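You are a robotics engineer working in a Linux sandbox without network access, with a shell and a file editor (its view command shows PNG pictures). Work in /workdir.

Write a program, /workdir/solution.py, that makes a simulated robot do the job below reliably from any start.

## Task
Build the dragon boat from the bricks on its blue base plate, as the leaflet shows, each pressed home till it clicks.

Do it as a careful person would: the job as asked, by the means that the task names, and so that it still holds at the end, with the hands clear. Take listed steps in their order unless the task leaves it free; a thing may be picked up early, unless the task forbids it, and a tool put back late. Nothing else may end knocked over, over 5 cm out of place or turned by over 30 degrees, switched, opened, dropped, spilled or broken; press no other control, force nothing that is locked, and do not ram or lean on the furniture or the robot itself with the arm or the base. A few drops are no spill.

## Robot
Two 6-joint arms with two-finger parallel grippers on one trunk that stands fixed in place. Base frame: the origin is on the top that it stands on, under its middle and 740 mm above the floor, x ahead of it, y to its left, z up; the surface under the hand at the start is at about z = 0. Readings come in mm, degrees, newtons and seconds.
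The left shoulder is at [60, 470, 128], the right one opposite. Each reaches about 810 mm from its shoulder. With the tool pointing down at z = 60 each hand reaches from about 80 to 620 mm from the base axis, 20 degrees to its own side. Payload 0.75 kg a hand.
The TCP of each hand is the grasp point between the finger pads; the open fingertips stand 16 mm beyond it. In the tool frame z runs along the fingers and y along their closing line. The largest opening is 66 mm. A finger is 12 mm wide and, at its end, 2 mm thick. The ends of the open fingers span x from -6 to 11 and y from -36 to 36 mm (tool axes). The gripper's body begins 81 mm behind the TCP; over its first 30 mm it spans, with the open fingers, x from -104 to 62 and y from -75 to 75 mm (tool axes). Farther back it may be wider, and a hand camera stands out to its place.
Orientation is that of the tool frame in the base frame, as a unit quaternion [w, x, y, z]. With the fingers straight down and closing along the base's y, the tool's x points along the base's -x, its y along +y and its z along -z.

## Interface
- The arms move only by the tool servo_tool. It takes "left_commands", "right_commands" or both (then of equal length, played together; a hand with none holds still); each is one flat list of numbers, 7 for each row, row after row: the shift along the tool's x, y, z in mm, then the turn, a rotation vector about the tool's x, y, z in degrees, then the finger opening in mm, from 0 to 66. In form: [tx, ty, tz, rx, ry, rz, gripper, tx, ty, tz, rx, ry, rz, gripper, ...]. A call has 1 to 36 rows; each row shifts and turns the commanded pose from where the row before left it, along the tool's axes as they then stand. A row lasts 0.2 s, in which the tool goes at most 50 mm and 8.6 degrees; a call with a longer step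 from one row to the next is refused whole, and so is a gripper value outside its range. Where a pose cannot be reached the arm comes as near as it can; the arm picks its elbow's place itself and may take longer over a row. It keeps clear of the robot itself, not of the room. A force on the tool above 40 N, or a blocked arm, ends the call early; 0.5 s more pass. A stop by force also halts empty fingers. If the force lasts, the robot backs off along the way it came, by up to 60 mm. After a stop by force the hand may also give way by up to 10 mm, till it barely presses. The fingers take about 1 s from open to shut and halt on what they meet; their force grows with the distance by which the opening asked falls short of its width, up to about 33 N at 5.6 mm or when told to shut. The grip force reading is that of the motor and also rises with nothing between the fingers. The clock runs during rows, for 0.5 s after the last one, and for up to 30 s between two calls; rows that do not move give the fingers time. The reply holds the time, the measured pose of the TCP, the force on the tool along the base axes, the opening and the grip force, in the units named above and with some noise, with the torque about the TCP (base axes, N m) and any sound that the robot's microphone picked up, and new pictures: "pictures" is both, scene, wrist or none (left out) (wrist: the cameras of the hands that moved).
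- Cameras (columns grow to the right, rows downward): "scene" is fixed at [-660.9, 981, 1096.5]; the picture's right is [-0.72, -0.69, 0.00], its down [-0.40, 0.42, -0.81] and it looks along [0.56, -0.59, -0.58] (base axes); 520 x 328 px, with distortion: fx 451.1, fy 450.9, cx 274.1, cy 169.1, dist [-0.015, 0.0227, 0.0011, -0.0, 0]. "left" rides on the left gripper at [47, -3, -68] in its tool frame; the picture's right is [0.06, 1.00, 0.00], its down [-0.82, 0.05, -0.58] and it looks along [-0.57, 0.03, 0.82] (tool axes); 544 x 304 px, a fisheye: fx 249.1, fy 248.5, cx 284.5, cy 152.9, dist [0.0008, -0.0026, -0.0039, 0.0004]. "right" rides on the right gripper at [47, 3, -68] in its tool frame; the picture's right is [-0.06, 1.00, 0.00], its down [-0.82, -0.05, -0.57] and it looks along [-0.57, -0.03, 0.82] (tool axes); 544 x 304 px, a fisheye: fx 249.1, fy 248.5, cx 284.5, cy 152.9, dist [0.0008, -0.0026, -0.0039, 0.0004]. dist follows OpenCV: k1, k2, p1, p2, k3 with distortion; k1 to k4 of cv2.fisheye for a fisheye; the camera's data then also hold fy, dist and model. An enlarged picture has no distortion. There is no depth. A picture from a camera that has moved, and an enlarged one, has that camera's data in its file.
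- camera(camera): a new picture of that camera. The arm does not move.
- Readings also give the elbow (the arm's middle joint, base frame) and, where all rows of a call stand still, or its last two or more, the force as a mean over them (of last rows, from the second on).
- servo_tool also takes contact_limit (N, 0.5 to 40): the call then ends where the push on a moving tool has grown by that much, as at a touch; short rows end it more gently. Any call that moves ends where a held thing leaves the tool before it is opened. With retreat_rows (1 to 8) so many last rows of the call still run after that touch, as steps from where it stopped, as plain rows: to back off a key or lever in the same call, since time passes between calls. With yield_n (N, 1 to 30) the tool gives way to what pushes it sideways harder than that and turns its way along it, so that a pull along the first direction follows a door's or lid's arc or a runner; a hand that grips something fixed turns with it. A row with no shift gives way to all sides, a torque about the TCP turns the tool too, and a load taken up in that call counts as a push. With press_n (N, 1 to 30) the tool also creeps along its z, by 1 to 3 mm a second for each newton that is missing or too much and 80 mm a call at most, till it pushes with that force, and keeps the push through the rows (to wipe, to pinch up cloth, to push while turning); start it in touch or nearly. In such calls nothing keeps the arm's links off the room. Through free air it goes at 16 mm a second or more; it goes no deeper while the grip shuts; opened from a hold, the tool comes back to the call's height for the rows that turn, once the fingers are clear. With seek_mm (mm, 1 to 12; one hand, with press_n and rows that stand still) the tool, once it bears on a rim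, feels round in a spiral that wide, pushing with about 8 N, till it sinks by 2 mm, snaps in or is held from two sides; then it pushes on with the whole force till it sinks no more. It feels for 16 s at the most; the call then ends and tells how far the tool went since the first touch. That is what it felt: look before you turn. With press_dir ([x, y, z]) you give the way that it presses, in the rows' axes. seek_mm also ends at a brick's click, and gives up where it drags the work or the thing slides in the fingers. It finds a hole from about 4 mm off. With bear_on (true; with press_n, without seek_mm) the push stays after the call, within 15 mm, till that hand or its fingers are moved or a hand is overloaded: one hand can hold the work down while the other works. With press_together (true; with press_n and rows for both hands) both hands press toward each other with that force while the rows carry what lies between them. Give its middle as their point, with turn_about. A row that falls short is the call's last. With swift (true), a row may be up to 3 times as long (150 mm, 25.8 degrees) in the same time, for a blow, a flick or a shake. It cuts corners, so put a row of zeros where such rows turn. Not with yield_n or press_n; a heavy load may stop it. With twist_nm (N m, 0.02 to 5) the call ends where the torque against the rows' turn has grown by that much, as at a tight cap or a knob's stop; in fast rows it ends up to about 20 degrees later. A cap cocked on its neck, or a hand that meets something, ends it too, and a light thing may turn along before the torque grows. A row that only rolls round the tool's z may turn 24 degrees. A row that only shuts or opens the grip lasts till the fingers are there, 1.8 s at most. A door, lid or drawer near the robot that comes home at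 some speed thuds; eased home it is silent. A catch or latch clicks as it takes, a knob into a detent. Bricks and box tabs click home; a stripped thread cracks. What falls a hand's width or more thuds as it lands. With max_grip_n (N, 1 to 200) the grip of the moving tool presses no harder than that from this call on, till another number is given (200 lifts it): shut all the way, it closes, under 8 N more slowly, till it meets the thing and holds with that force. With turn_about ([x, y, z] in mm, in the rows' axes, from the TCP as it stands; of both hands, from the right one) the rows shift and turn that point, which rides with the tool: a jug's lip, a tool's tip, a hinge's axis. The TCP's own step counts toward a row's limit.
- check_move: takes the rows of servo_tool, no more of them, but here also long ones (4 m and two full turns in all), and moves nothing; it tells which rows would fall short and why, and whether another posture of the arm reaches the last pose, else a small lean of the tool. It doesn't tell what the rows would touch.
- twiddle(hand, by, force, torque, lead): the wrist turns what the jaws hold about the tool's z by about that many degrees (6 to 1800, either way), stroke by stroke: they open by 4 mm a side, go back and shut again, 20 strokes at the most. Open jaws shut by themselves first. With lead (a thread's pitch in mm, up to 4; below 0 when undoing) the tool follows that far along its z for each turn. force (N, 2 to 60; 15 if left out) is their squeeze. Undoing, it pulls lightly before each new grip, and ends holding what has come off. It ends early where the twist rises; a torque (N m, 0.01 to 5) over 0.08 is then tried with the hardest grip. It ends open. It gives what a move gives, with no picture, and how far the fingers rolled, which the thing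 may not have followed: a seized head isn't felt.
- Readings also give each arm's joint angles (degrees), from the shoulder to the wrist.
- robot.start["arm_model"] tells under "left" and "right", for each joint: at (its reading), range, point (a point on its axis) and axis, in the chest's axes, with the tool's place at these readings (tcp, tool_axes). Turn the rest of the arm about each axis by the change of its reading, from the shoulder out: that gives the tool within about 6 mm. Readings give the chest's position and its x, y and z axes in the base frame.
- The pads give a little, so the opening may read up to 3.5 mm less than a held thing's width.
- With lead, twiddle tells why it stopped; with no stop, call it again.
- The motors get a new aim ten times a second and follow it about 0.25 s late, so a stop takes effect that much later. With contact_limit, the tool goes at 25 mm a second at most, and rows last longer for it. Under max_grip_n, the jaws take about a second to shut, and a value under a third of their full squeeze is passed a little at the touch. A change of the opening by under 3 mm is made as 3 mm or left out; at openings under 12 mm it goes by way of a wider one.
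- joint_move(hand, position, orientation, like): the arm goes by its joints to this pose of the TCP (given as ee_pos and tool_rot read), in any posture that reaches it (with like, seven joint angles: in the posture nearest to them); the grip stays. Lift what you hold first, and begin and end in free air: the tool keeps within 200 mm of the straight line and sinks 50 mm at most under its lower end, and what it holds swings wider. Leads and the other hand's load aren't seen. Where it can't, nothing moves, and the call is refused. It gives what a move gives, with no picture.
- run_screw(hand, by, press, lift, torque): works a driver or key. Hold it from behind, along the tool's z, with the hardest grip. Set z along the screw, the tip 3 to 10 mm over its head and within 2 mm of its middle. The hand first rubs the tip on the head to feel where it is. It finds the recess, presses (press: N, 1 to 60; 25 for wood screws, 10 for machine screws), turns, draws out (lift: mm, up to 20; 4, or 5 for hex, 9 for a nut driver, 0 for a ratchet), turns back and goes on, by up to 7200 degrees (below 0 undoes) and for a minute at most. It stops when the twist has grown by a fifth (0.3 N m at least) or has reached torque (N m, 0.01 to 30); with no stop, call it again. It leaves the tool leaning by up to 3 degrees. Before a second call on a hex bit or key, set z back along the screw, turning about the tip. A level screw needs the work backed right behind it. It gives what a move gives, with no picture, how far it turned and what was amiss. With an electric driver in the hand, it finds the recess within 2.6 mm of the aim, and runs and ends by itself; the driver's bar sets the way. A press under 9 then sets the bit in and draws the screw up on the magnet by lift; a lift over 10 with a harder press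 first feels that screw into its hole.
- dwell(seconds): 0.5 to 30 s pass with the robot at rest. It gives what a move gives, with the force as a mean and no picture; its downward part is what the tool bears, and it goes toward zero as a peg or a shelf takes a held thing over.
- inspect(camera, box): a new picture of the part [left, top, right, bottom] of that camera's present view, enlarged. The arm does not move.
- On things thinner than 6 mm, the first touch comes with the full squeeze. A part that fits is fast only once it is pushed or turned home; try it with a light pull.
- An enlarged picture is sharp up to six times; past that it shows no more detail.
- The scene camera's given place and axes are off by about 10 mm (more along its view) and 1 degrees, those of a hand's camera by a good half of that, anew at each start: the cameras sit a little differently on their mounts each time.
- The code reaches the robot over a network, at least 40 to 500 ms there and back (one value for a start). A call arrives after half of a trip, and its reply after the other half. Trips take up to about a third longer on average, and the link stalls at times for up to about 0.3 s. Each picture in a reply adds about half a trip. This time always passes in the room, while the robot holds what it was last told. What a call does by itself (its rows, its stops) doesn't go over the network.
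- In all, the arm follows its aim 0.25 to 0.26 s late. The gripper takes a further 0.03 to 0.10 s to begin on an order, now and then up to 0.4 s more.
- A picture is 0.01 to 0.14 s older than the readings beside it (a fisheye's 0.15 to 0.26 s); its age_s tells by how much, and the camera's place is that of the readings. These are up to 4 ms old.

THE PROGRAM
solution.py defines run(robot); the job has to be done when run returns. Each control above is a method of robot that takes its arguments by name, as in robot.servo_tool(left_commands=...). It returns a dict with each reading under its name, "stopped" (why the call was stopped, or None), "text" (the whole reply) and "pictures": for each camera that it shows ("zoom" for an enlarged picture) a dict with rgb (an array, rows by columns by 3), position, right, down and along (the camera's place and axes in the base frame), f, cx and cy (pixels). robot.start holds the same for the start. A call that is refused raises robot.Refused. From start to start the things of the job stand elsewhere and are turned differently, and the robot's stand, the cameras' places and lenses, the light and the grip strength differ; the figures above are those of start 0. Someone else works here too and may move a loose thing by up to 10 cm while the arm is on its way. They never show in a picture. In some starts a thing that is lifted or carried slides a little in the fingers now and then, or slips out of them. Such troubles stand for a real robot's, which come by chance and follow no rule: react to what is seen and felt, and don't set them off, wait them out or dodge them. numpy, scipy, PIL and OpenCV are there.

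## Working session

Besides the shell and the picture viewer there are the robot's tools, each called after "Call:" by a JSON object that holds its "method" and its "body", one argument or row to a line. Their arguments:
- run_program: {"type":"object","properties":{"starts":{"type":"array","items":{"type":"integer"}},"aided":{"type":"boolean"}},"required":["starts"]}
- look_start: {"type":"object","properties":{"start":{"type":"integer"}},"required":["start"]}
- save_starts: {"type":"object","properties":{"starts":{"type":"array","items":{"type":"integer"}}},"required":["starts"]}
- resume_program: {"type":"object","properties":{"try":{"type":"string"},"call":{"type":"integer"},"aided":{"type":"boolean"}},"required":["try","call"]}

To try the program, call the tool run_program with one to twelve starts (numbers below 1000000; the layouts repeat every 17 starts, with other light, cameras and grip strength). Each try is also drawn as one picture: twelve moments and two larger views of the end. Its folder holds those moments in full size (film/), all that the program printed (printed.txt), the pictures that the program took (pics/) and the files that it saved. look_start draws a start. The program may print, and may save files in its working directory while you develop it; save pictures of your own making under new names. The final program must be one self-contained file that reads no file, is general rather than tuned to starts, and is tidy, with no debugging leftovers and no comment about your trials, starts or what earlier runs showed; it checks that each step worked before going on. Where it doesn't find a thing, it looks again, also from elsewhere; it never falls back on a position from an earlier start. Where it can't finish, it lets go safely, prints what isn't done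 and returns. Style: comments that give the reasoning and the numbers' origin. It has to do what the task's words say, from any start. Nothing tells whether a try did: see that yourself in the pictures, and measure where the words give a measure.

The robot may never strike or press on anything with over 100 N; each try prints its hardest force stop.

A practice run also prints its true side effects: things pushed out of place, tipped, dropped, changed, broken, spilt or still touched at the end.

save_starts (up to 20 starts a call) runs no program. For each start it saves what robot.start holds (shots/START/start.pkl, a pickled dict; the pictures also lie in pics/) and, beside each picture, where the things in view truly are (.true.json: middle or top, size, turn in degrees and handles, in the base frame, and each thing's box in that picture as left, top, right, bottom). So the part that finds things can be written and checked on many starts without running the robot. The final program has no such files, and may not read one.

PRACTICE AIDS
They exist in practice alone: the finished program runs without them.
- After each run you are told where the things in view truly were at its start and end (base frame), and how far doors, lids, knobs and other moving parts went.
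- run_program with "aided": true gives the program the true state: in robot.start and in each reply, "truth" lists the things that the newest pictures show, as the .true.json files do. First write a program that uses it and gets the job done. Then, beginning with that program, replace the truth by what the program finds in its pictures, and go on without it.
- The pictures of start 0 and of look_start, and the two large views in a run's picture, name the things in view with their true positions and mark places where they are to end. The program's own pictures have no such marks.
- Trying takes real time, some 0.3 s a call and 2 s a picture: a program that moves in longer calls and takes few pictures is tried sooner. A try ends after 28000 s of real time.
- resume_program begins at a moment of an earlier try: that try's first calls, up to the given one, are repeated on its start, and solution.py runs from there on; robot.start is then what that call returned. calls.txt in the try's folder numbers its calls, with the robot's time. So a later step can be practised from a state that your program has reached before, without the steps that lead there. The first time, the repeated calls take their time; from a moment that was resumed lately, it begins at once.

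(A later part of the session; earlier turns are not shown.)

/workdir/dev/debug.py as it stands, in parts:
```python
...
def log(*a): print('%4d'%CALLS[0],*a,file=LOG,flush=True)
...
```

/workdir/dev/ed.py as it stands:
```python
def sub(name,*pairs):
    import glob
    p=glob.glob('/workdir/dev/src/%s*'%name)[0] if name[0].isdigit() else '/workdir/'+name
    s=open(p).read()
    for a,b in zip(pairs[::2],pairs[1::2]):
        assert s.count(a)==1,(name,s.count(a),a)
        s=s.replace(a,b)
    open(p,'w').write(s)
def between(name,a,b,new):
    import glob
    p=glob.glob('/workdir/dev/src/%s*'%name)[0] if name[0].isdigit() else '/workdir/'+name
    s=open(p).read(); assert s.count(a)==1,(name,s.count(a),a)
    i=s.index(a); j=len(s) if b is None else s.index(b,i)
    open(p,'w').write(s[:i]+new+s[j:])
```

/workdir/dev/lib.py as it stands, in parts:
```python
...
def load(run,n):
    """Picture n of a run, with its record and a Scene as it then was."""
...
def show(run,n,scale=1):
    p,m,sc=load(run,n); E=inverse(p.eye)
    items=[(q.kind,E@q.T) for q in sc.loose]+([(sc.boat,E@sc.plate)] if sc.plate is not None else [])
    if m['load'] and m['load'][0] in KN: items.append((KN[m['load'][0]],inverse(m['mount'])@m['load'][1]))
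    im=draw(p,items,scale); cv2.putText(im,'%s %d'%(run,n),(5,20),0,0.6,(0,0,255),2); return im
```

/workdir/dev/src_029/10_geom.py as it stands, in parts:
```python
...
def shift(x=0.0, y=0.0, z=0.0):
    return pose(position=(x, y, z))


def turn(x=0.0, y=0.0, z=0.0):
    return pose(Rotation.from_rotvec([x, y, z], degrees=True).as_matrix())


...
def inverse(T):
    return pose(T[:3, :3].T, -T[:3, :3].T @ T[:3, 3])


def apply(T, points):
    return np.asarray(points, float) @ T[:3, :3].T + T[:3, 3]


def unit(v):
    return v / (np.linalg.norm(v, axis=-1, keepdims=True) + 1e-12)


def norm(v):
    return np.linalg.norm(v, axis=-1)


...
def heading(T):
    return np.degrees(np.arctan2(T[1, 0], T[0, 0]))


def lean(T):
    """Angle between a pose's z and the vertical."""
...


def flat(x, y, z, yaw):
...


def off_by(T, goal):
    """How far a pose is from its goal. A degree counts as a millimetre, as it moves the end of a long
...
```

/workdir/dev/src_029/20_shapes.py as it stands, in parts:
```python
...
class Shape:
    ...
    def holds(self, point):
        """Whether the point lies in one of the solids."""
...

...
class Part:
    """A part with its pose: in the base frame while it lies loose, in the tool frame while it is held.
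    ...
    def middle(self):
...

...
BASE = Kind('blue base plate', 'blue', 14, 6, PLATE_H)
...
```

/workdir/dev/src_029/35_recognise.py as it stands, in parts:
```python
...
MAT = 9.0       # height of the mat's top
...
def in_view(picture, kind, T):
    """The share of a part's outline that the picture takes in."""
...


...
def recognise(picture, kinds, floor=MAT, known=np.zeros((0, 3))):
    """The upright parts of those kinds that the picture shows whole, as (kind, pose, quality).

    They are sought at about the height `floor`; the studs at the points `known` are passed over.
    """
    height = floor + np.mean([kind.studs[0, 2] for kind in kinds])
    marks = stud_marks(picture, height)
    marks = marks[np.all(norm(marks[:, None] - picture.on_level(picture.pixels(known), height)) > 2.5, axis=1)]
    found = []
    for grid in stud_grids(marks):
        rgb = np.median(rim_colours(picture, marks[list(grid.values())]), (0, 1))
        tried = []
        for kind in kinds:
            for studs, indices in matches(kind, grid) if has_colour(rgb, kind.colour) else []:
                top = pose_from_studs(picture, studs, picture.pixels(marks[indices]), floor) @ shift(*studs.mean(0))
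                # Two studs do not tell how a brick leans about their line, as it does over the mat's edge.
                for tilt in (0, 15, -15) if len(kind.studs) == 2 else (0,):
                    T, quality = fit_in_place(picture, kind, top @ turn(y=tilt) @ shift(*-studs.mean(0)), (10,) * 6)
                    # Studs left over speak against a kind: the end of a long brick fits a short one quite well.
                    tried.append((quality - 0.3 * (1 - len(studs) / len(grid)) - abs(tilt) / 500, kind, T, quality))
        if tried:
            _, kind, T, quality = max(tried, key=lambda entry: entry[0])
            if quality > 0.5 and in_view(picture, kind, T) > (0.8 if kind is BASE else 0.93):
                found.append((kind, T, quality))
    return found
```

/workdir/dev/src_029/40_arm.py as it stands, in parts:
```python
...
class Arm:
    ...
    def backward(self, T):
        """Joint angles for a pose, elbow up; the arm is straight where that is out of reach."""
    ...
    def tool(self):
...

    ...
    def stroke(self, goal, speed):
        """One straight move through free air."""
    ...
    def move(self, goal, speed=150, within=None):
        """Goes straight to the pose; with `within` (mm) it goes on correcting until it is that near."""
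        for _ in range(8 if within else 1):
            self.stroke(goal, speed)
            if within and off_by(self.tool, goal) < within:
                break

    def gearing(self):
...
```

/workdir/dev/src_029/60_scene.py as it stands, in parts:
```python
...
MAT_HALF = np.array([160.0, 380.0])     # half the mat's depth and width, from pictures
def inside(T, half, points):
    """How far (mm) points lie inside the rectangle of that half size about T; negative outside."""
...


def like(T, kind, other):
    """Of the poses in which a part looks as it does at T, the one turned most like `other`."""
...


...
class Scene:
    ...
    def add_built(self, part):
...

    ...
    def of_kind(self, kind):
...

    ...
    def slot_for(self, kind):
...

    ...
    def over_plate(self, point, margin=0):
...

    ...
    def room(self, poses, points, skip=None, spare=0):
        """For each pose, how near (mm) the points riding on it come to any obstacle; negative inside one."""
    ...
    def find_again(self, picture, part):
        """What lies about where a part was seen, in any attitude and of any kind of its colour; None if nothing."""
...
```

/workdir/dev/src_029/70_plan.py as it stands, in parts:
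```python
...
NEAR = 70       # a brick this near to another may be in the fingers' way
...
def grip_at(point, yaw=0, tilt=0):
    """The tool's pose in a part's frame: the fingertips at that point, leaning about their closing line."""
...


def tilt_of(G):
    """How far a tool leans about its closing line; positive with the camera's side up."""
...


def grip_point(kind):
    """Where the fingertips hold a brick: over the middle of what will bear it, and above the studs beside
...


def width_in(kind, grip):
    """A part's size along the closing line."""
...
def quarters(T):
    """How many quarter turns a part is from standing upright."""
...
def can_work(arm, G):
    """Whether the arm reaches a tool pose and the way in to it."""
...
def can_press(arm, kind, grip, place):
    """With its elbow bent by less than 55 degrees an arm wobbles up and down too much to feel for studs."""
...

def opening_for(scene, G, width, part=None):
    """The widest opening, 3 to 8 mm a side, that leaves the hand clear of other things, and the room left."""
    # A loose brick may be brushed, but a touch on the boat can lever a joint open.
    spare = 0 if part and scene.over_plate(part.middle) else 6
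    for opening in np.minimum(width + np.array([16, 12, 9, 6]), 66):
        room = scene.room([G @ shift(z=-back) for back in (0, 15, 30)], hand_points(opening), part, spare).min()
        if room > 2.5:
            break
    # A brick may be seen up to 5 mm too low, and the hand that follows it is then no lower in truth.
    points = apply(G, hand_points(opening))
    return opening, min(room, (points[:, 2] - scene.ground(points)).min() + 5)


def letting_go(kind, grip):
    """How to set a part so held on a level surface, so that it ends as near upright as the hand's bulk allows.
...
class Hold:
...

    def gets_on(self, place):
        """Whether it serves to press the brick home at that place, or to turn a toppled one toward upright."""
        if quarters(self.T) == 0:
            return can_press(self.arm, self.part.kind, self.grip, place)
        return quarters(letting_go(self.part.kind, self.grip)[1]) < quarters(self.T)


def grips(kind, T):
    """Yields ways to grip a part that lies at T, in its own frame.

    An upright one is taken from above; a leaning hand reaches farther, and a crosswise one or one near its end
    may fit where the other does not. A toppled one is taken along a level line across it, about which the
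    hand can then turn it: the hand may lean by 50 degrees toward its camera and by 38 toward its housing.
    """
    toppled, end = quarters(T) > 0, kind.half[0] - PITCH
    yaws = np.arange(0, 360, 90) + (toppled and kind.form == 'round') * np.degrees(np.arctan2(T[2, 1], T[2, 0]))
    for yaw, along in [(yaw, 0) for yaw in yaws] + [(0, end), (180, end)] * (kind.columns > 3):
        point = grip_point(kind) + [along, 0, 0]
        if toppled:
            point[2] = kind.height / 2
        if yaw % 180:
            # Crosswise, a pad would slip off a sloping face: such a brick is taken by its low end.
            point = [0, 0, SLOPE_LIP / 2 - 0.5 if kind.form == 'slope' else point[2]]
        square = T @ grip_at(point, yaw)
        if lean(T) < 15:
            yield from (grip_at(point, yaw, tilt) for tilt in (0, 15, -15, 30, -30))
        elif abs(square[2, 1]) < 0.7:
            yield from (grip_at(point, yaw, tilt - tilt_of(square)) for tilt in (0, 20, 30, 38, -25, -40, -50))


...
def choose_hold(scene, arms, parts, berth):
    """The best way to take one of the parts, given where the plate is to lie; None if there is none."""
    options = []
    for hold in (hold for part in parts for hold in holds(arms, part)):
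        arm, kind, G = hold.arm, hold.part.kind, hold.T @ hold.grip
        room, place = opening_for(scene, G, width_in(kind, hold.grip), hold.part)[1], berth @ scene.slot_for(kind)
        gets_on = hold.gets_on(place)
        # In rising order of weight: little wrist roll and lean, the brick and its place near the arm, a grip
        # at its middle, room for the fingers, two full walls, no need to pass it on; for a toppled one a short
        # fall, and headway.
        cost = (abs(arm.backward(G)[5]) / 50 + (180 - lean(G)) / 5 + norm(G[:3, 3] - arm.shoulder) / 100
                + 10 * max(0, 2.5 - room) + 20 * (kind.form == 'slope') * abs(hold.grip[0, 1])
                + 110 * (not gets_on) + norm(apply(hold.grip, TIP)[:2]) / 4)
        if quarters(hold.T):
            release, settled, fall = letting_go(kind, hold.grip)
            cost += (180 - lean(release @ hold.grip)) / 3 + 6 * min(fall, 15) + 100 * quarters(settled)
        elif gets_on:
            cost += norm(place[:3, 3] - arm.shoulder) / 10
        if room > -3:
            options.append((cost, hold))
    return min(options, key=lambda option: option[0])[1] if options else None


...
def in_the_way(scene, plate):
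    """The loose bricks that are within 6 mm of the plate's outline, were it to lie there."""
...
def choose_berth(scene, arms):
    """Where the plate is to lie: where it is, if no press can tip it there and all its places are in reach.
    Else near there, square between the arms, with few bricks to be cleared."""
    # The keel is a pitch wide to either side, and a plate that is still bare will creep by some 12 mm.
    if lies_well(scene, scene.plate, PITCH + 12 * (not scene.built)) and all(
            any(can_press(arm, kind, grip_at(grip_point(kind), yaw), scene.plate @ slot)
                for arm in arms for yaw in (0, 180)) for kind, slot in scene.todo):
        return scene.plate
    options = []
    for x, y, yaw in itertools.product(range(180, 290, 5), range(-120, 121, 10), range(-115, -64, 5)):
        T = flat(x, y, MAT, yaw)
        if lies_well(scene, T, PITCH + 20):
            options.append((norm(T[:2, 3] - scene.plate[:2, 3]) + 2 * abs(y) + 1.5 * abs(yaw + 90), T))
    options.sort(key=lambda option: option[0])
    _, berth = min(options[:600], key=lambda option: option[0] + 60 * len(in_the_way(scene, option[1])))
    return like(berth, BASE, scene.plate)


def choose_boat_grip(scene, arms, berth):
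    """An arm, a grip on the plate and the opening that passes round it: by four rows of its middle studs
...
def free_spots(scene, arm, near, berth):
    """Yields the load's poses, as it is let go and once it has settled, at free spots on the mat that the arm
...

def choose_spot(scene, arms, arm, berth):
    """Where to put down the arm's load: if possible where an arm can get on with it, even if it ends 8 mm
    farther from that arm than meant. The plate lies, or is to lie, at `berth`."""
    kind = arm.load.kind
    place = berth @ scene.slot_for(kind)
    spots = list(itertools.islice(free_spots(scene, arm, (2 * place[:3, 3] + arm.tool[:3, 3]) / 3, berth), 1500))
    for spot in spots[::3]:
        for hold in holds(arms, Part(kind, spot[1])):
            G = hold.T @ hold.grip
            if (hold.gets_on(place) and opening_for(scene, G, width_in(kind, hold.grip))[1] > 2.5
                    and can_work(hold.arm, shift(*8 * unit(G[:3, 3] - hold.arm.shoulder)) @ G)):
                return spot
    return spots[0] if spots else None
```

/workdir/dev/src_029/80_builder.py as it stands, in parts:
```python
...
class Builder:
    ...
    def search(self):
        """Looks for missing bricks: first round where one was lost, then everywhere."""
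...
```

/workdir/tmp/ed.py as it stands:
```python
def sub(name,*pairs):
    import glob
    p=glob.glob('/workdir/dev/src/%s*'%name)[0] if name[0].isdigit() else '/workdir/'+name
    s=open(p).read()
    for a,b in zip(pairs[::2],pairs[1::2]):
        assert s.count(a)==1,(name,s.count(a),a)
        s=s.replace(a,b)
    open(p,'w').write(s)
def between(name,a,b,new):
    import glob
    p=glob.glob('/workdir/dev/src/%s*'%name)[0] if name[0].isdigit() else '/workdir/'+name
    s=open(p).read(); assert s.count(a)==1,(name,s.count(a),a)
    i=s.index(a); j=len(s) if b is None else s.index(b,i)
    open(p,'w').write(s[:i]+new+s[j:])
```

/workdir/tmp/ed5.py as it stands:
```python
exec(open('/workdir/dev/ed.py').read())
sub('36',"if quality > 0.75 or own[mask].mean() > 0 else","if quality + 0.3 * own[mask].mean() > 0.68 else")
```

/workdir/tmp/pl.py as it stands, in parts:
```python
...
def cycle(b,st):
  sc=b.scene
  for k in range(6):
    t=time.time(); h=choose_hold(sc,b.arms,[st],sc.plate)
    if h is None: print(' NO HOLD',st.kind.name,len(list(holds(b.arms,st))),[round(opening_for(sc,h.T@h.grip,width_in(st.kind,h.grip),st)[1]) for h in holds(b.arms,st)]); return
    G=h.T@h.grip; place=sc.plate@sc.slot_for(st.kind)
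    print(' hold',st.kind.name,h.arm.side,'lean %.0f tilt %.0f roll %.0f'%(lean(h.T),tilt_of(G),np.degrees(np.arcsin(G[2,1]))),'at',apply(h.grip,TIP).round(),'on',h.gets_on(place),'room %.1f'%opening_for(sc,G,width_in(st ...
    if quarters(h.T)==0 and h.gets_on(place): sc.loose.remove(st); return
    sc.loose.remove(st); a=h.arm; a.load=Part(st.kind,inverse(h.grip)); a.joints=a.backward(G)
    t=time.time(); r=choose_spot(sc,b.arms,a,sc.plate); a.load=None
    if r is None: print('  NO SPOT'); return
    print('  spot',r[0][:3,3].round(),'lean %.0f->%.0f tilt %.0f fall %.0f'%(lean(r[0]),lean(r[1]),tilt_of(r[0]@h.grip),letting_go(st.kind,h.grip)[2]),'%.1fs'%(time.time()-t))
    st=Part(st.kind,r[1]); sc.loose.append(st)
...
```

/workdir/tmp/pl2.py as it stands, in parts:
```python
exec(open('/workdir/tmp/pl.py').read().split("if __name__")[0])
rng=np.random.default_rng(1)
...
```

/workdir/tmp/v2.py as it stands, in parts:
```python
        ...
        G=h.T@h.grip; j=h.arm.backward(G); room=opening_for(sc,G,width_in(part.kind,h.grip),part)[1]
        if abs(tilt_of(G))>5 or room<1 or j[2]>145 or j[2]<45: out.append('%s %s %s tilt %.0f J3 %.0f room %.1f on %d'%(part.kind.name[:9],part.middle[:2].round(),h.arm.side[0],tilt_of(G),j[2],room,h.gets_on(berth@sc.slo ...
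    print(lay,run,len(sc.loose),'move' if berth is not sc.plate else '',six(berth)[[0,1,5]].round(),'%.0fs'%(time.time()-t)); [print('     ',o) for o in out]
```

View /workdir/tmp/a.png

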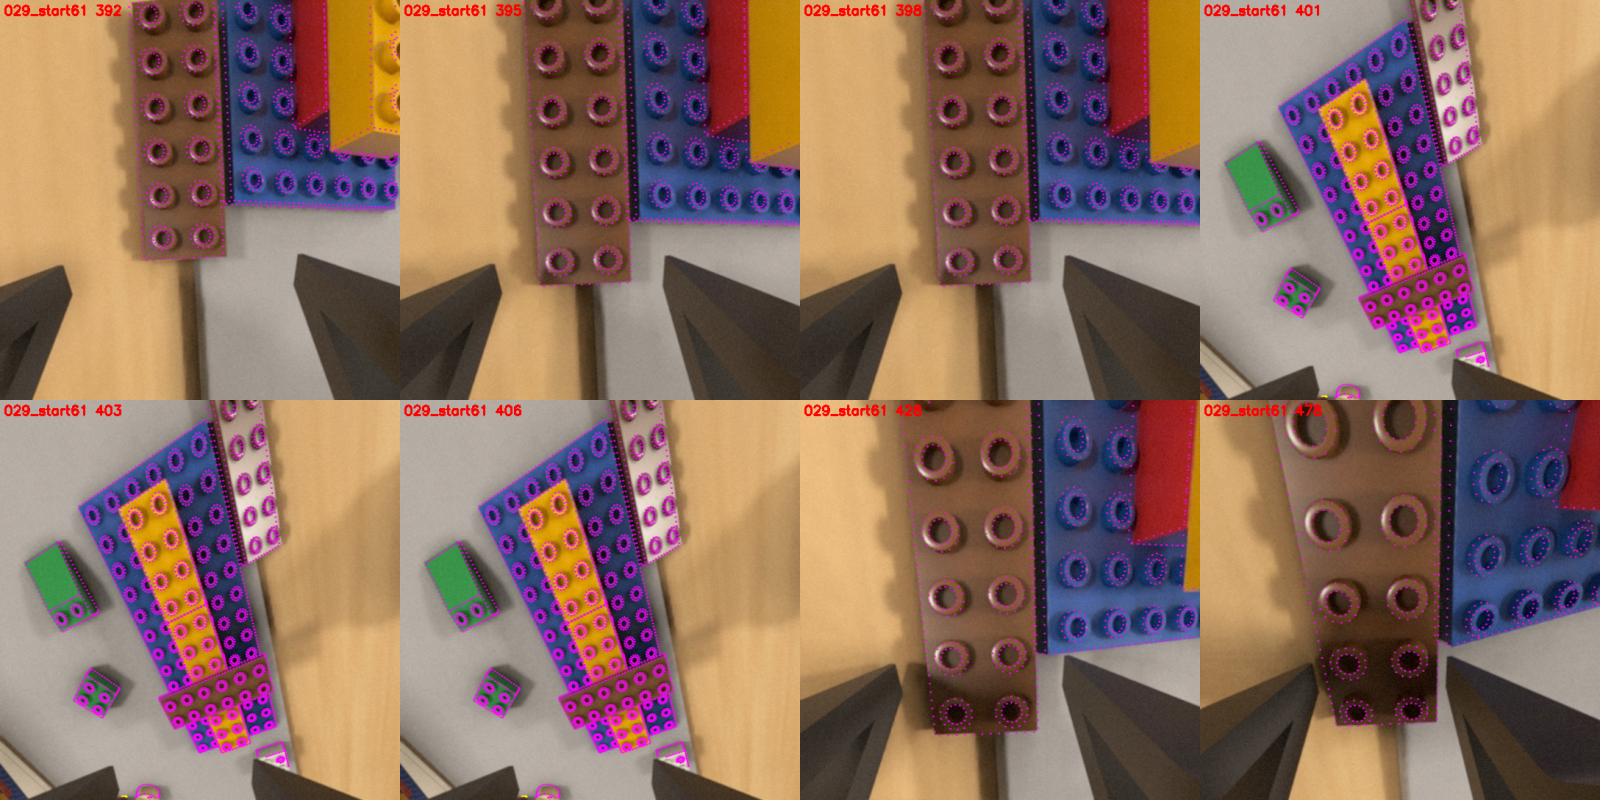

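```bash
cd /workdir; grep -l 'has slid' runs/02*/log.txt; echo; grep -l 'left the tool' runs/02*/log.txt; echo; for r in 51 54; do grep -B4 -A8 'send.*left the tool' runs/029_start$r/log.txt | cut -c1-200; done; awk '$1>=125 && $1<=150' runs/029_start51/log.txt | cut -c1-200; python - <<'E'
import re,glob,numpy as np
# in-hand drift between 'held' and the first 'rel' after it
for f in sorted(glob.glob('/workdir/runs/02[489]_start*/log.txt')):
    h=None; out=[]
    for l in open(f):
        m=re.search(r'held \[(.*?)\]',l)
        if m: h=np.array(m[1].split(),float); continue
        m=re.search(r'hand \[(.*?)\]',l)
        if m and h is not None:
            d=np.array(m[1].split(),float)-h; h=None
            if np.abs(d[:3]).max()>1.0 or np.abs(d[3:]).max()>1.5: out.append('%s:%s'%(l.split()[0],d.round(1)))
    print(f.split('/')[3],*out)
E
```

```text
runs/021_start18/log.txt
runs/024_start33/log.txt
runs/029_start51/log.txt

runs/024_start46/log.txt
runs/029_start51/log.txt
runs/029_start54/log.txt
runs/029_start61/log.txt

 343   BUILT 6 [ 0.1  0.   0.2  0.1 -0.3 -0.2] fast 6 t798 0.92
 343 take right brown 2x6 plate [ 303.8 -335.9    9.1] studs [0. 0. 1.] yaw 147 tilt -0 rel -0
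 359     held [-0.2  0.2  0.3  0.2  0.2] q 0.93 g 30.8
 359 press right brown 2x6 plate
 361    send servo_tool t843 ['stopped in row 23 (right hand): the held thing left the tool; the commanded pose is now the measured one']
 361   !! press_home stopped in row 23 (right hand): the held thing left the tool; the commanded pose is now the measured one
 366 find_boat [229.   -2.4   9.4   0.2  -0.  -89.8]
 366 search ['brown 2x6 plate'] [ 258.7 -151.3   91.9]
 368   searched []
 368 take right brown 2x6 plate [ 266.  -167.6    9.5] studs [ 0. -0.  1.] yaw -110 tilt 0 rel -0
 379     held [-1.1  0.2  0.2 -0.2  0.1] q 0.91 g 30.8
 379 press right brown 2x6 plate
 382     rel [ 3.3  0.6 28.4  0.3 -0.7 -0.1] hand [-1.1  0.2  0.2 -0.1  0.1] q 0.91 0.94 plate [228.9  -2.6   9.6 -89.7]
--
 402   BUILT 7 [-0.1  0.  -0.   0.2 -0.2 -0.1] fast 7 t925 0.96
 402 take right brown 2x6 plate [380.8 -90.3   8.5] studs [-0. -0.  1.] yaw 90 tilt -0 rel -0
 413     held [-0.2 -0.2  0.4 -0.2 -0.1] q 0.92 g 30.8
 413 press right brown 2x6 plate
 415    send servo_tool t955 ['stopped in row 15 (right hand): the held thing left the tool; the commanded pose is now the measured one']
 415   !! press_home stopped in row 15 (right hand): the held thing left the tool; the commanded pose is now the measured one
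 420 find_boat [229.   -5.3   9.6   0.2  -0.1 -89.8]
 420 search ['brown 2x6 plate'] [265.1 -44.8 100.2]
 424   again brown 2x6 plate [291.8 -57.8  33.8] [ 0.4 -0.6  0.7] -> ('brown 2x6 plate', array([291.7, -58.3,  33.6]), array([ 0.4, -0.6,  0.7]))
 428   again green 2x2 brick [318.2 -13.4  16.8] [-0.1  1.   0.2] -> ('green 2x2 brick', array([319.6, -18.1,  19. ]), array([0., 0., 1.]))
 435   again green 2x2 slope [310.1 -19.1  26.5] [-0.6  0.8 -0.2] -> None
 436   again green 2x2 slope [310.1 -19.1  26.5] [-0.6  0.8 -0.2] -> None
 468   searched []
 297   BUILT 6 [0.  0.  0.  0.1 0.2 0. ] fast 6 t723 0.95
 297 take right brown 2x6 plate [ 175.9 -298.7    8.7] studs [0. 0. 1.] yaw -71 tilt 0 rel -0
 306     held [-0.1  0.  -0.2  0.1  0.1] q 0.94 g 30.8
 306 press right brown 2x6 plate
 308    send servo_tool t747 ['stopped in row 11 (right hand): the held thing left the tool; the commanded pose is now the measured one']
 308   !! press_home stopped in row 11 (right hand): the held thing left the tool; the commanded pose is now the measured one
 313 find_boat [206.1  -3.3   9.4   0.1   0.2 -88.6]
 313 search ['brown 2x6 plate'] [194.2 -98.5  97. ]
 315   searched []
 315 take right brown 2x6 plate [360.1 -88.3   9.4] studs [0. 0. 1.] yaw 91 tilt 0 rel -0
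 328     held [-0.5 -1.7  2.2 -0.1  3.1] q 0.93 g 27.2
 328 put_down right brown 2x6 plate
 328    spot [358.5 -76.6   9.9] lean 3 -> 3
 133     held [ 0.3 -0.1  0.5  0.   0. ] q 0.91 g 30.5
 133 press right red 2x2 brick
 137     rel [ 2.7  2.9 22.9  0.6 -0.7  0. ] hand [ 0.3 -0.2  6.4 -0.3 -0. ] q 0.86 0.95 plate [228.   -3.2   9.8 -90. ]
 142     rel [ 1.6 -1.  27.3 -0.2  0.1 -0. ] hand [ 0.3 -0.2  6.5 -0.3 -0.1] q 0.86 0.94 plate [228.1  -3.2   9.8 -89.9]
 142   !! press_home the red 2x2 brick has slid in the fingers
 147 find_boat [228.5  -3.2   9.4   0.2  -0.1 -90. ]
 147 put_down right red 2x2 brick
 147    spot [307.8  19.7   9. ] lean 0 -> 0
024_start21
024_start30
024_start31
024_start33 379:[ 0.  -0.1  7.4  0.3 -0.2] 447:[-0.1 -0.   2.2 -0.2 -0.1]
024_start35
024_start41
024_start42
024_start43 247:[-0.2  0.   2.3 -0.1  0.1] 815:[ 0.1 -0.1  1.5  0.5 -0.1]
024_start45
024_start46 387:[-0.1  0.   1.7  0.1  0. ] 731:[0.  0.  1.3 0.9 0.3]
028_start19
028_start20
028_start22
028_start31
028_start33 1115:[-0.2  0.   3.8  0.4  0. ] 1194:[ 0.2 -0.1  1.4  3.6  0. ] 1223:[0.  0.  1.4 0.7 0.2]
028_start35
028_start42
028_start46
028_start58 1081:[0.1 0.  2.5 2.2 0.2] 1117:[0.  0.  1.7 0.1 0.2]
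028_start75
029_start50 200:[ 0.1  0.   4.   0.3 -0. ]
029_start51 137:[ 0.  -0.1  5.9 -0.3 -0. ] 877:[ 0.1 -0.1  1.3  0.2  0.1] 969:[ 0.3  0.   1.9  4.5 -0.2]
029_start52
029_start54 180:[ 0.  -0.1  2.8  0.1 -0.1] 735:[0.2 0.  1.7 3.7 0. ]
029_start55 329:[0.1 0.  2.7 0.2 0. ] 760:[0.3 0.  1.9 3.1 0.1]
029_start57
029_start60 455:[ 0.1  0.   1.5 -0.2  0. ] 485:[-0.1 -0.1  3.4  0.6  0.2]
029_start61 638:[-0.3  0.1  2.1 -0.6  0.1] 930:[ 0.1  0.   2.2  0.  -0.1]
029_start62
029_start64
029_start66
029_start92 266:[ 0.   0.   2.9  0.1 -0.1] 294:[ 0.1  0.   2.3 -0.1 -0.1] 328:[-0.1  0.   1.8 -0.3 -0.1] 455:[-0.1  0.   2.3 -0.5  0.1]
```

```bash
cd /workdir; awk '$1>=150 && $1<=262' runs/029_start92/log.txt | cut -c1-200; echo; awk '$1>=740 && $1<=815' runs/029_start92/log.txt | cut -c1-200
```

```text
 150    send servo_tool t350 ['heard: click']
 150    push 14 F [0.1, -2.5, 17.6] [ 0.2 -0.3  0.1 -0. ] fast 2 t350
 154   BUILT 2 [-0.2  0.1  0.3  0.1  0.1  0. ] fast 2 t355 0.93
 154 take left red 2x4 brick [159.4 183.3   8.2] studs [-0.3 -0.   1. ] yaw 174 tilt 15 rel -0
 160   again red 2x4 brick [157.  183.2  17.5] [-0.3 -0.   1. ] -> ('red 2x3 brick', array([165.4, 182.1,  20.3]), array([-0.3, -0. ,  1. ]))
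 160   !! take the red 2x4 brick looks otherwise from close by
 166 find_boat [223.5  -1.3   9.5   0.2  -0.3 -89.9]
 166 search ['red 2x4 brick'] None
 195   searched []
 195 take left red 2x4 brick [159.7 182.9   8. ] studs [-0.3  0.   1. ] yaw -6 tilt 20 rel 5
 209     held [ 0.1  0.2 -0.1  5.3 -0.1] q 0.89 g 30.4
 209 press left red 2x4 brick
 215     rel [ 2.1 -0.5 28.2 -0.2 -0.2 -0.3] hand [ 0.1  0.  -0.2  5.  -0.4] q 0.95 0.97 plate [224.6  -1.4   9.9 -89.7]
 217     rel [ 1.3  0.  26.2  0.1  0.2  0.1] hand [ 0.1 -0.  -0.2  5.1 -0.5] q 0.95 0.97 plate [224.5  -1.5   9.8 -89.8]
 223     rel [ 2.  -0.3  7.6 -0.1 -0.1  0. ] hand [ 0.   0.  -0.3  5.  -0.4] q 0.96 0.98 plate [224.2  -1.   10.  -89.7]
 225    bear 6.0 [ 0.9 -0.5  4.3  0. ] [-1.4  2.6  6.9]
 225    touch F [-1.4, 2.6, 6.9]
 226     rel [ 0.9 -0.5  4.3 -0.1  0.1  0. ] hand [ 0.   0.  -0.3  5.1 -0.4] q 0.95 0.98 plate [224.3  -1.   10.1 -89.7]
 226    bear 6.0 [ 0.9 -0.5  4.3  0. ] [-1.4  2.6  6.9]
 227    rub * [-1.7  1. ] -> [ 0.9 -0.5  4.3 -0.1] lead [ 0.6  0.5 -0.4] F [0.  1.2 6.9]
 228    rub   [-1.3  0.8] -> [ 0.9 -0.5  4.3 -0. ] lead [ 0.7  0.8 -0.4] F [ 2.  -5.  10.5]
 229    rub   [-1.3  0.8] -> [ 0.8 -0.6  4.4  0.1] lead [ 0.5  1.  -0.1] F [ 0.5 -7.5  9. ]
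 230    push 14 F [0.0, 2.0, 17.9] [ 1.  -0.5  4.3  0.1] fast 2 t540
 231    push 20 F [-0.8, 1.2, 24.5] [ 0.9 -0.5  4.3  0.3] fast 2 t542
 232    push 26 F [1.4, -3.0, 31.8] [ 1.  -0.5  4.2  0.1] fast 2 t544
 239     rel [ 1.5 -1.   8.1 -0.4  0.  -0.1] hand [ 0.1  0.  -0.4  5.5 -0.3] q 0.95 0.98 plate [224.5  -1.2  10.  -89.8]
 240    bear 6.0 [ 2.1  0.7  4.3 -0.1] [-0.3  3.4  6.5]
 240    touch F [-0.3, 3.4, 6.5]
 241     rel [ 2.2  0.7  4.3  0.   0.1 -0.2] hand [ 0.1  0.  -0.4  5.5 -0.3] q 0.95 0.98 plate [224.4  -1.2  10.1 -89.7]
 241    bear 6.0 [ 2.2  0.7  4.3 -0.2] [-0.3  3.4  6.5]
 242    rub * [-3.1 -1.1] -> [-0.3 -0.4  3.6 -0.3] lead [ 0.2  0.7 -0.6] F [ 2.5 -5.7  4.8]
 243    push 14 F [0.0, 0.2, 19.7] [-0.2 -0.2  3.  -0.2] fast 2 t558
 244    send servo_tool t560 ['heard: click']
 244    push 20 F [1.3, -2.8, 24.9] [-0.2 -0.2 -0.1 -0.2] fast 3 t560
 251   BUILT 3 [ 0.2  0.   0.2 -0.2 -0.3 -0. ] fast 3 t573 0.97
 251 take left yellow 2x4 brick [348.2  46.4   8.8] studs [-0. -0.  1.] yaw 167 tilt -0 rel -0

 740     rel [ 1.4 -0.8  3.9 -0.   0.  -0.2] hand [ 0.9 -0.1 -0.1 -0.2  0. ] q 0.93 0.95 plate [221.2  -2.9   9.7 -89.6]
 740    bear 6.0 [ 1.4 -0.8  3.9 -0.2] [1.6 0.5 8.1]
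 741    rub * [-2.3  1.3] -> [ 0.2 -0.3  3.  -0. ] lead [-0.2 -0.3 -0.2] F [-0.7 -2.4  7.5]
 742    send servo_tool t1510 ['heard: click']
 742    push 14 F [0.1, -2.1, 15.6] [-0.1 -0.3  0.  -0. ] fast 16 t1510
 746   BUILT 16 [ 0.1 -0.  -0.1  0.1  0.1 -0.1] fast 16 t1516 0.90
 746 take left orange 1x2 brick [175.8 325.4   9.2] studs [-0.  0.  1.] yaw 135 tilt 14 rel 15
 758     held [-0.2 -0.   0.1 16.2  0.1] q 0.96 g 30.4
 758 put_down left orange 1x2 brick
 758    spot [203.9 159.8   9. ] lean 0 -> 0
 765 take left orange 1x2 brick [204.4 159.6  10. ] studs [-0.  0.  1.] yaw -120 tilt -0 rel -0
 779     held [-0.4 -0.1 -0.3 -0.   0. ] q 0.85 g 30.4
 779 press left orange 1x2 brick
 782     rel [-2.9  0.5 27.1 -0.2  0.9  0. ] hand [-0.3 -0.1 -0.4  0.2  0.1] q 0.93 0.86 plate [221.4  -2.6   9.9 -89.5]
 785     rel [-1.6  0.3  6.5  0.1  0.   0. ] hand [-0.3 -0.1 -0.4  0.2  0. ] q 0.92 0.89 plate [221.2  -2.5   9.8 -89.5]
 786    bear 6.0 [-0.   0.7  3.4  0.1] [-0.2  0.7  6.6]
 786    touch F [-0.2, 0.7, 6.6]
 787     rel [ 0.1  0.6  3.6  0.  -0.1  0.1] hand [-0.3 -0.1 -0.4  0.2  0. ] q 0.93 0.90 plate [221.4  -2.6   9.7 -89.4]
 788    push 14 F [-2.1, 6.1, 18.7] [0.  0.7 3.5 0.1] fast 16 t1602
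 789    push 20 F [-1.5, 3.0, 26.1] [0.1 0.7 3.4 0.1] fast 16 t1605
 790    push 26 F [-1.0, 3.8, 30.0] [0.2 0.8 3.2 0.1] fast 16 t1607
 795     rel [-1.6  0.4  6.3 -0.2  0.2  0. ] hand [-0.2 -0.2 -0.6  0.2  0.3] q 0.91 0.89 plate [221.3  -2.7   9.8 -89.5]
 798    bear 6.0 [-1.2 -0.7  3.5  0.1] [ 1.  -1.8  6.6]
 798    touch F [1.0, -1.8, 6.6]
 799     rel [-1.3 -0.5  3.7  0.1 -0.1  0. ] hand [-0.3 -0.2 -0.6  0.   0.4] q 0.92 0.89 plate [221.   -2.9   9.8 -89.4]
 799    bear 6.0 [-1.3 -0.5  3.7  0. ] [ 1.  -1.8  6.6]
 800    rub * [2.3 0.8] -> [-1.3 -0.4  3.7  0. ] lead [-0.3 -0.5  0.3] F [0.3 2.1 5.7]
 801    rub   [1.7 0.5] -> [-0.3 -0.   2.6 -0.1] lead [-0.2 -0.3  0.2] F [ 0.4 -0.2  4.1]
 802    send servo_tool t1620 ['heard: click, pop']
 802    push 14 F [-0.8, 4.2, 13.6] [-0.2  0.1 -0.4  0. ] fast 16 t1620
 803    push 20 F [-1.3, 2.9, 21.8] [-0.1  0.2 -0.5  0. ] fast 16 t1622
 804    send servo_tool t1624 ['heard: click']
 804    push 26 F [-0.7, 1.8, 24.3] [-0.1  0.2 -0.7  0. ] fast 17 t1624
 808   BUILT 17 [-0.2 -0.2  0.2  0.2  0.1 -0.1] fast 17 t1630 0.86
 808 take right red 2x3 brick [462.7 -82.1  10.6] studs [-0.  0.  1.] yaw 80 tilt 0 rel -0
```

```bash
cd /workdir; cat > tmp/v6.py <<'E'
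exec(open('/workdir/dev/lib.py').read())
_f=fit_in_place
def fit_in_place(p,k,T,*a,**o):
    r=_f(p,k,T,*a,**o); print('    ',k.name,Part(k,r[0]).middle.round(),'yaw %.0f lean %.0f q %.2f view %.2f'%(heading(r[0]),lean(r[0]),r[1],in_view(p,k,r[0]))); return r
p,m,sc=load('029_start92',160); part=min(sc.loose,key=lambda q:norm(q.middle-[157,183,17]))
r=sc.find_again(p,part); print(r.kind.name)
fit_in_place(p,part.kind,part.T,(3,)*6)
cv2.imwrite('tmp/a.png',show('029_start92',160))
E
python tmp/v6.py
```

```text
     red 2x4 brick [158. 183.  18.] yaw 174 lean 15 q 0.85 view 1.00
     red 2x4 brick [173. 181.  23.] yaw 174 lean 15 q 0.63 view 1.00
     red 2x3 brick [165. 182.  20.] yaw 174 lean 15 q 0.84 view 1.00
red 2x4 brick
     red 2x4 brick [158. 183.  18.] yaw 174 lean 15 q 0.85 view 1.00
```

View /workdir/tmp/a.png

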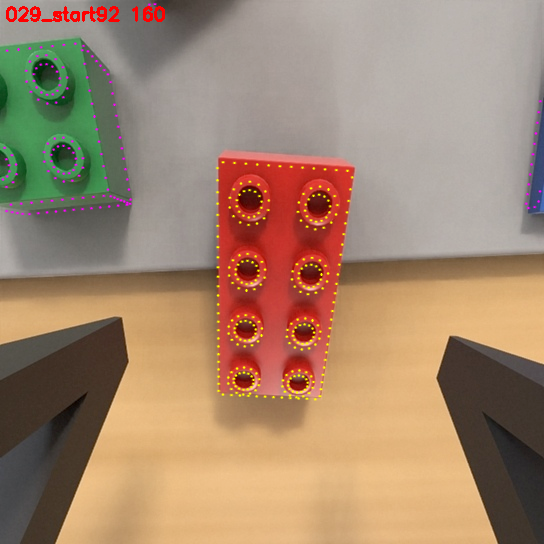

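```bash
cd /workdir; cat > tmp/ed6.py <<'E'
exec(open('/workdir/dev/ed.py').read())
sub('35',"""                    # Studs left over speak against a kind: the end of a long brick fits a short one quite well.
                    tried.append((quality - 0.3 * (1 - len(studs) / len(grid)) - abs(tilt) / 500, kind, T, quality))
""","""                    # The end of a long brick fits a short one quite well: so studs left over speak against
                    # a kind, and the longer one wins a tie.
                    merit = quality + 0.3 * len(studs) / len(grid) + len(kind.studs) / 50 - abs(tilt) / 500
                    tried.append((merit, kind, T, quality))
""")
sub('40',"""        \"\"\"Goes straight to the pose; with `within` (mm) it goes on correcting until it is that near.\"\"\"
        for _ in range(8 if within else 1):
            self.stroke(goal, speed)
            if within and off_by(self.tool, goal) < within:
                break
""","""        \"\"\"Goes straight to the pose; with `within` (mm) it goes on correcting until it is that near,
        unless it bears on something: then each correction would only press harder.\"\"\"
        for _ in range(8 if within else 1):
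            self.stroke(goal, speed)
            if within and off_by(self.tool, goal) < within or self.force[2] > 14:
                break
""")
between('70',"    def gets_on(self, place):","def grips(kind, T):",'''    def detours(self, place):
        """How often the brick must at least be put down again before it can be pressed home at that place:
        once for a better grip, twice if this arm cannot press there. Righting it does not count."""
        kind = self.part.kind
        if quarters(self.T):
            return int(quarters(letting_go(kind, self.grip)[1]) >= quarters(self.T))
        return 0 if can_press(self.arm, kind, self.grip, place) else 1 if serves(self.arm, kind, place) else 2


''')
sub('70',"""def opening_for(""",'''def serves(arm, kind, place):
    """Whether an arm could press a brick home at that place, given the right grip."""
    return any(can_press(arm, kind, grip_at(grip_point(kind), yaw), place) for yaw in (0, 180))


def opening_for(''',
"""        gets_on = hold.gets_on(place)
""","""        detours = hold.detours(place)
""","""110 * (not gets_on)""","""(0, 110, 130)[detours]""","""        elif gets_on:
""","""        elif not detours:
""","""            any(can_press(arm, kind, grip_at(grip_point(kind), yaw), scene.plate @ slot)
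                for arm in arms for yaw in (0, 180)) for kind, slot in scene.todo):
""","""            any(serves(arm, kind, scene.plate @ slot) for arm in arms) for kind, slot in scene.todo):
""")
between('70',"def choose_spot(",None,'''def choose_spot(scene, arms, arm, berth):
    """Where to put down the arm's load: where it can be taken up again with the fewest detours, even if it ends
    8 mm farther from the taking arm than meant. The plate lies, or is to lie, at `berth`."""
    kind = arm.load.kind
    place = berth @ scene.slot_for(kind)
    best, fewest = None, 3
    for spot in itertools.islice(free_spots(scene, arm, (2 * place[:3, 3] + arm.tool[:3, 3]) / 3, berth), 0, 2500, 5):
        best = best or spot
        for hold in holds(arms, Part(kind, spot[1])):
            G, detours = hold.T @ hold.grip, hold.detours(place)
            if (detours < fewest and can_work(hold.arm, shift(*8 * unit(G[:3, 3] - hold.arm.shoulder)) @ G)
                    and opening_for(scene, G, width_in(kind, hold.grip))[1] > 2.5):
                best, fewest = spot, detours
        if not fewest:
            break
    return best
''')
sub('tmp/pl.py',"'on',h.gets_on(place)","'det',h.detours(place)","if quarters(h.T)==0 and h.gets_on(place)","if quarters(h.T)==0 and not h.detours(place)")
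sub('tmp/v2.py',"h.gets_on(","h.detours(")
E
python tmp/ed6.py; cat > tmp/v7.py <<'E'
# plans a whole build offline for every layout (also mirrored/jittered), counting put-downs
exec(open('/workdir/dev/lib.py').read())
class R: start=pickle.load(open('/workdir/shots/7/start.pkl','rb')); Refused=Exception
def plan(sc,verbose=False):
    b=Builder(R); b.scene=sc; out=''; tries=0
    while sc.todo:
        tries+=1
        if tries>12: return out+' LOOP'
        kind,slot=sc.todo[0]; berth=choose_berth(sc,b.arms)
        if not sc.of_kind(kind): sc.loose.append(Part(kind,flat(250,-330,MAT,0)))
        clutter=[p for p in sc.loose if sc.over_plate(p.middle)] or berth is not sc.plate and in_the_way(sc,berth)
        if not clutter and berth is not sc.plate:
            out+=' carry' if choose_boat_grip(sc,b.arms,berth) else ' NOCARRY'; sc.plate=like(berth,BASE,turn(z=-90)); continue
        parts=clutter or sc.of_kind(kind)
        h=choose_hold(sc,b.arms,parts,berth) or choose_hold(sc,b.arms,[o for o in sc.loose if any(norm(o.middle-p.middle)<NEAR for p in parts)],berth)
        if h is None: return out+' NOHOLD %s %s'%(kind.name,parts[0].middle)
        G=h.T@h.grip; a=h.arm
        if berth is sc.plate and not clutter and h.part.kind is kind and can_press(a,kind,h.grip,berth@slot):
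            sc.add_built(h.part); out+=' %d%s'%(len(sc.built),a.side[0]); tries=0; continue
        sc.loose.remove(h.part); a.load=Part(h.part.kind,inverse(h.grip)); a.joints=a.backward(G); t=time.time()
        r=choose_spot(sc,b.arms,a,berth); a.load=None
        if r is None: return out+' NOSPOT'
        out+=' <%s%d/%.0f/%.0fs>'%(a.side[0],round(tilt_of(G)),a.backward(G)[2],time.time()-t); sc.loose.append(Part(h.part.kind,r[1]))
    return out
if __name__=='__main__':
    seen=pickle.load(open('tmp/layouts.pkl','rb')); seen[15]=('029_start66',90); seen[16]=('029_start50',190); seen[17]=('029_start50',260)
    for lay in map(int,sys.argv[1:]):
        p,m,sc=load(*seen[lay]); print(lay,len(sc.loose),plan(sc),flush=True)
E
(python tmp/v7.py 17 16 15 0 1 2 3 4 5 > tmp/o1.txt &  python tmp/v7.py 6 7 8 9 10 11 12 13 14 > tmp/o2.txt; wait); cat tmp/o1.txt tmp/o2.txt
```

```text
17 18  <l0/94/20s> <r-30/47/0s> 3r 4l 5r 6r 7r <r15/140/0s> 8r 9l 10l 11l 12r <l0/113/0s> 13l 14r <r-31/41/1s> 15r <l0/140/2s> 16r 17l 18r 19r <r16/146/1s> 20r
16 20  1l 2r <l0/94/19s> <r-30/47/0s> 3r 4l 5r 6r 7r <r15/140/0s> 8r 9l 10l 11l 12r <l0/113/0s> 13l 14r <r-31/41/1s> 15r <l0/140/1s> 16r 17l 18r 19r <r16/146/1s> 20r
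15 20  1l 2r <l15/147/0s> 3l 4l 5r 6r 7r 8r 9l 10l 11l 12r 13l 14l 15r <r-15/57/0s> 16r 17l <r-30/50/0s> 18r 19r <r15/128/1s> 20r
0 20  1l 2r 3l 4l 5r 6r 7r 8r 9l 10l 11l 12r 13l 14r <l-15/52/1s> 15r <r-16/59/0s> 16r 17l <r-31/47/0s> 18r 19r 20r
1 20  <l0/99/0s> carry 1l 2r <l15/146/0s> 3l 4l 5r 6r 7r <r-15/57/0s> 8r 9l 10l 11l <r-15/50/1s> 12r 13l 14l 15l <l0/84/0s> 16r 17l <r-15/40/0s> 18r 19r 20r
2 20  1l 2r 3l <l-30/49/0s> 4l 5r 6r 7r 8r 9l 10l <l-16/54/1s> 11r <r-15/67/0s> 12r 13l 14l 15l <l0/63/0s> 16r 17l 18r 19r 20r
3 20  1l 2r 3l 4l 5r 6r 7r 8r 9l 10l 11l 12r 13l 14l 15r 16r <l14/144/0s> 17l <r-15/55/0s> 18r <r0/90/0s> 19r 20r
4 20  carry 1l 2r 3l <r0/134/1s> 4l 5r 6r 7r <r15/144/0s> 8r 9l 10l 11r 12r 13l 14r 15r <r-14/56/0s> 16r 17l <l0/77/1s> 18r <l-14/62/0s> 19r 20r
5 20  1l 2r 3l <l-15/58/0s> 4l 5r 6r 7r 8r 9l 10l 11l 12r 13l 14l <l-16/64/1s> 15r <r-15/62/1s> 16r 17l <l0/105/1s> 18r <r-30/43/0s> 19r 20r
6 20  carry 1l 2r 3l <l-15/51/0s> 4l 5r 6r 7r 8r 9l 10l 11l 12r 13l 14l 15l <r-30/63/0s> 16r 17l <l1/96/2s> 18r 19r 20r
7 19  1l 2r 3l 4l 5r 6r 7r 8r 9l 10l 11l <l0/48/0s> 12r 13l 14l <r-15/50/1s> 15r <l1/67/0s> 16r <l15/140/0s> 17l 18r <r0/86/1s> 19r 20r
8 20  carry 1l 2r 3l <l-30/62/0s> 4l 5r 6r 7r 8r 9l 10l <l15/145/0s> 11l 12r 13l 14l 15l <r-30/56/1s> 16r 17l <l0/90/1s> 18r 19r 20r
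9 20  carry 1l 2l 3l 4l 5r 6r 7r 8r 9l 10l 11l 12r 13l 14l 15l <l0/135/2s> 16r 17l <r-15/39/0s> 18r 19r 20r
10 20  1l 2r 3l <l-15/49/0s> 4l 5r 6r 7r 8r 9l 10l 11l <l16/143/4s> 12r 13l 14l 15r <l0/88/0s> 16r 17l <l1/80/1s> 18r <r1/87/1s> 19r 20r
11 20  <l1/89/0s> <r0/101/0s> carry 1l 2r 3l <l-15/52/0s> 4l 5r 6r 7r 8r 9l 10l 11l 12r 13l 14l <r-15/60/0s> 15r 16r <l15/70/1s> 17l 18r 19r 20r
12 20  1l 2r 3l <l-15/55/0s> 4l 5r 6r 7r 8r 9l 10l 11l 12r <l-15/111/0s> 13l 14l 15r <l0/80/0s> 16r 17l <r-30/64/0s> 18r <r0/89/1s> 19r 20r
13 20  1l 2r 3l 4l 5r 6r 7r 8r 9l 10l 11l 12r 13l 14l 15r <r-30/48/1s> 16r <l17/142/0s> 17l <l0/94/1s> 18r <r0/87/0s> 19r 20r
14 20  1l 2r 3l 4l 5r 6r 7r 8r 9l 10l 11l 12r 13l 14r 15r <l0/81/0s> 16r 17l 18r <r0/88/1s> 19r 20r
```

```bash
cd /workdir; grep -n 'detours' dev/src/*.py | cut -c1-160; cat > tmp/v8.py <<'E'
exec(open('/workdir/tmp/v7.py').read().split("if __name__")[0])
seen=pickle.load(open('tmp/layouts.pkl','rb')); seen[15]=('029_start66',90); seen[16]=('029_start50',190)
rng=np.random.default_rng(int(sys.argv[1])); t0=time.time()
while time.time()-t0<float(sys.argv[2]):
    lay=int(rng.integers(17)); p,m,sc=load(*seen[lay])
    T=shift(*rng.uniform(-10,10,2))@sc.plate@turn(z=rng.uniform(-4,4))
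    if not in_the_way(sc,T): sc.plate=T
    for part in rng.choice(sc.loose,4,replace=False):
        for _ in range(50):
            T=flat(*(part.T[:2,3]+rng.uniform(-70,70,2)),MAT,rng.uniform(0,360))
            if inside(sc.mat,MAT_HALF,apply(T,part.kind.corners)).min()>0 and sc.room([T],part.kind.outline,part)[0]>2: part.T=T; break
    r=plan(sc); print(lay,r.count('<'),r if 'LOOP' in r or 'NO' in r else 'ok',flush=True)
E
(python tmp/v8.py 1 480 > tmp/o1.txt 2>&1 &  python tmp/v8.py 2 480 > tmp/o2.txt 2>&1; wait); cat tmp/o1.txt tmp/o2.txt | grep -c ok; cat tmp/o1.txt tmp/o2.txt | grep -v ok
```

```text
dev/src/70_plan.py:103:    def detours(self, place):
dev/src/70_plan.py:149:        detours = hold.detours(place)
dev/src/70_plan.py:155:                + (0, 110, 130)[detours] + norm(apply(hold.grip, TIP)[:2]) / 4)
dev/src/70_plan.py:159:        elif not detours:
dev/src/70_plan.py:234:    """Where to put down the arm's load: where it can be taken up again with the fewest detours, even if it ends
dev/src/70_plan.py:242:            G, detours = hold.T @ hold.grip, hold.detours(place)
dev/src/70_plan.py:243:            if (detours < fewest and can_work(hold.arm, shift(*8 * unit(G[:3, 3] - hold.arm.shoulder)) @ G)
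dev/src/70_plan.py:245:                best, fewest = spot, detours
70
```

View /workdir/runs/029_start60/film.png

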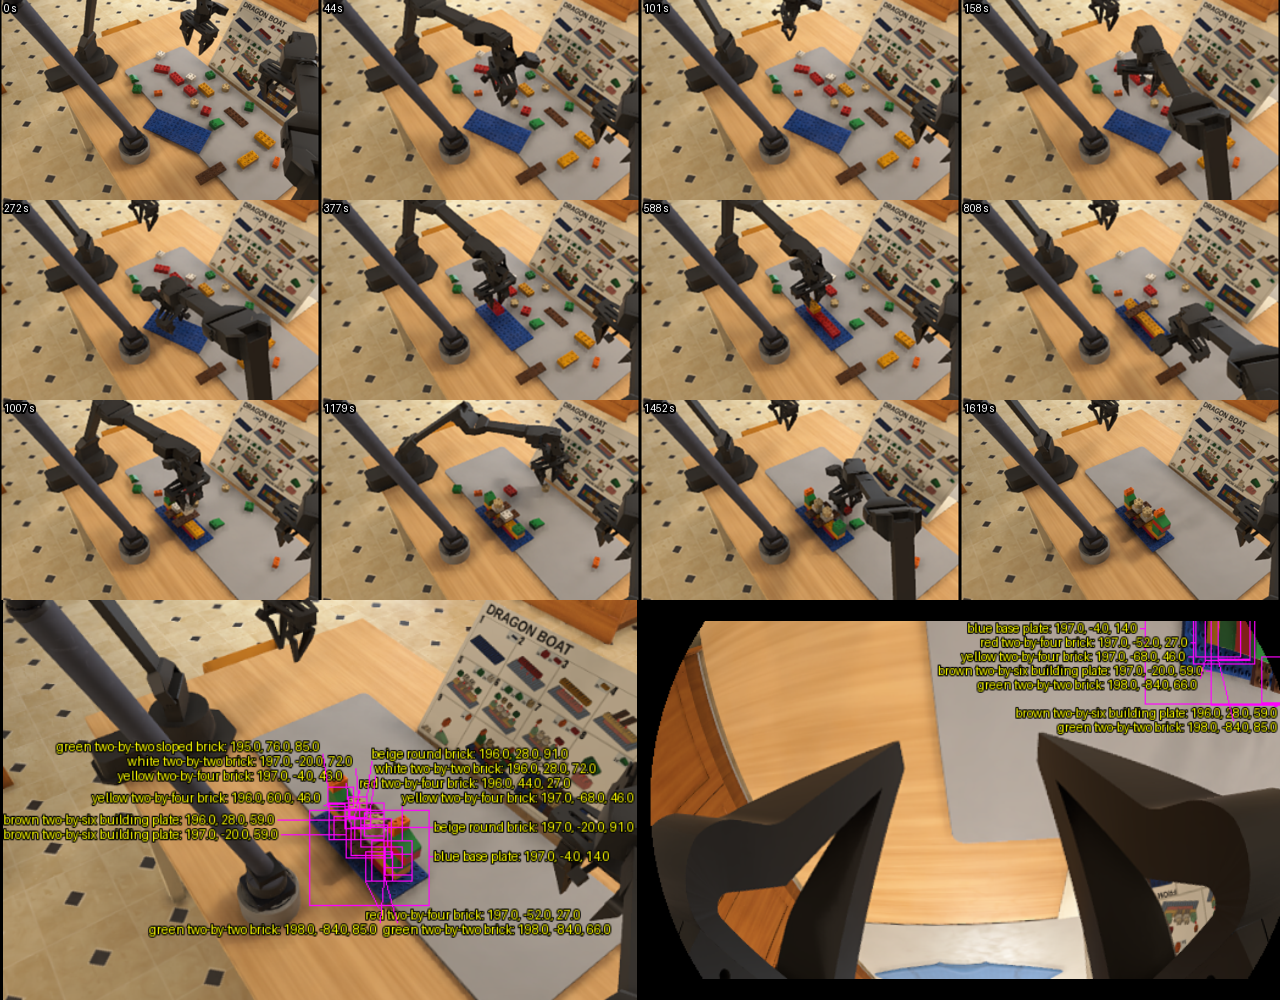

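```bash
cd /workdir; ls runs/029_start60/film; ls start0/pics shots/9 shots/9/pics
```

```text
00_0s.png
01_44s.png
02_101s.png
03_158s.png
04_272s.png
05_377s.png
06_588s.png
07_808s.png
08_1007s.png
09_1179s.png
10_1452s.png
11_1619s.png
shots/9:
pics
start.pkl

shots/9/pics:
000_left.json
000_left.png
000_left.true.json
000_right.json
000_right.png
000_right.true.json
000_scene.json
000_scene.png
000_scene.true.json

start0/pics:
000_left.json
000_left.png
000_right.json
000_right.png
000_scene.json
000_scene.png
```

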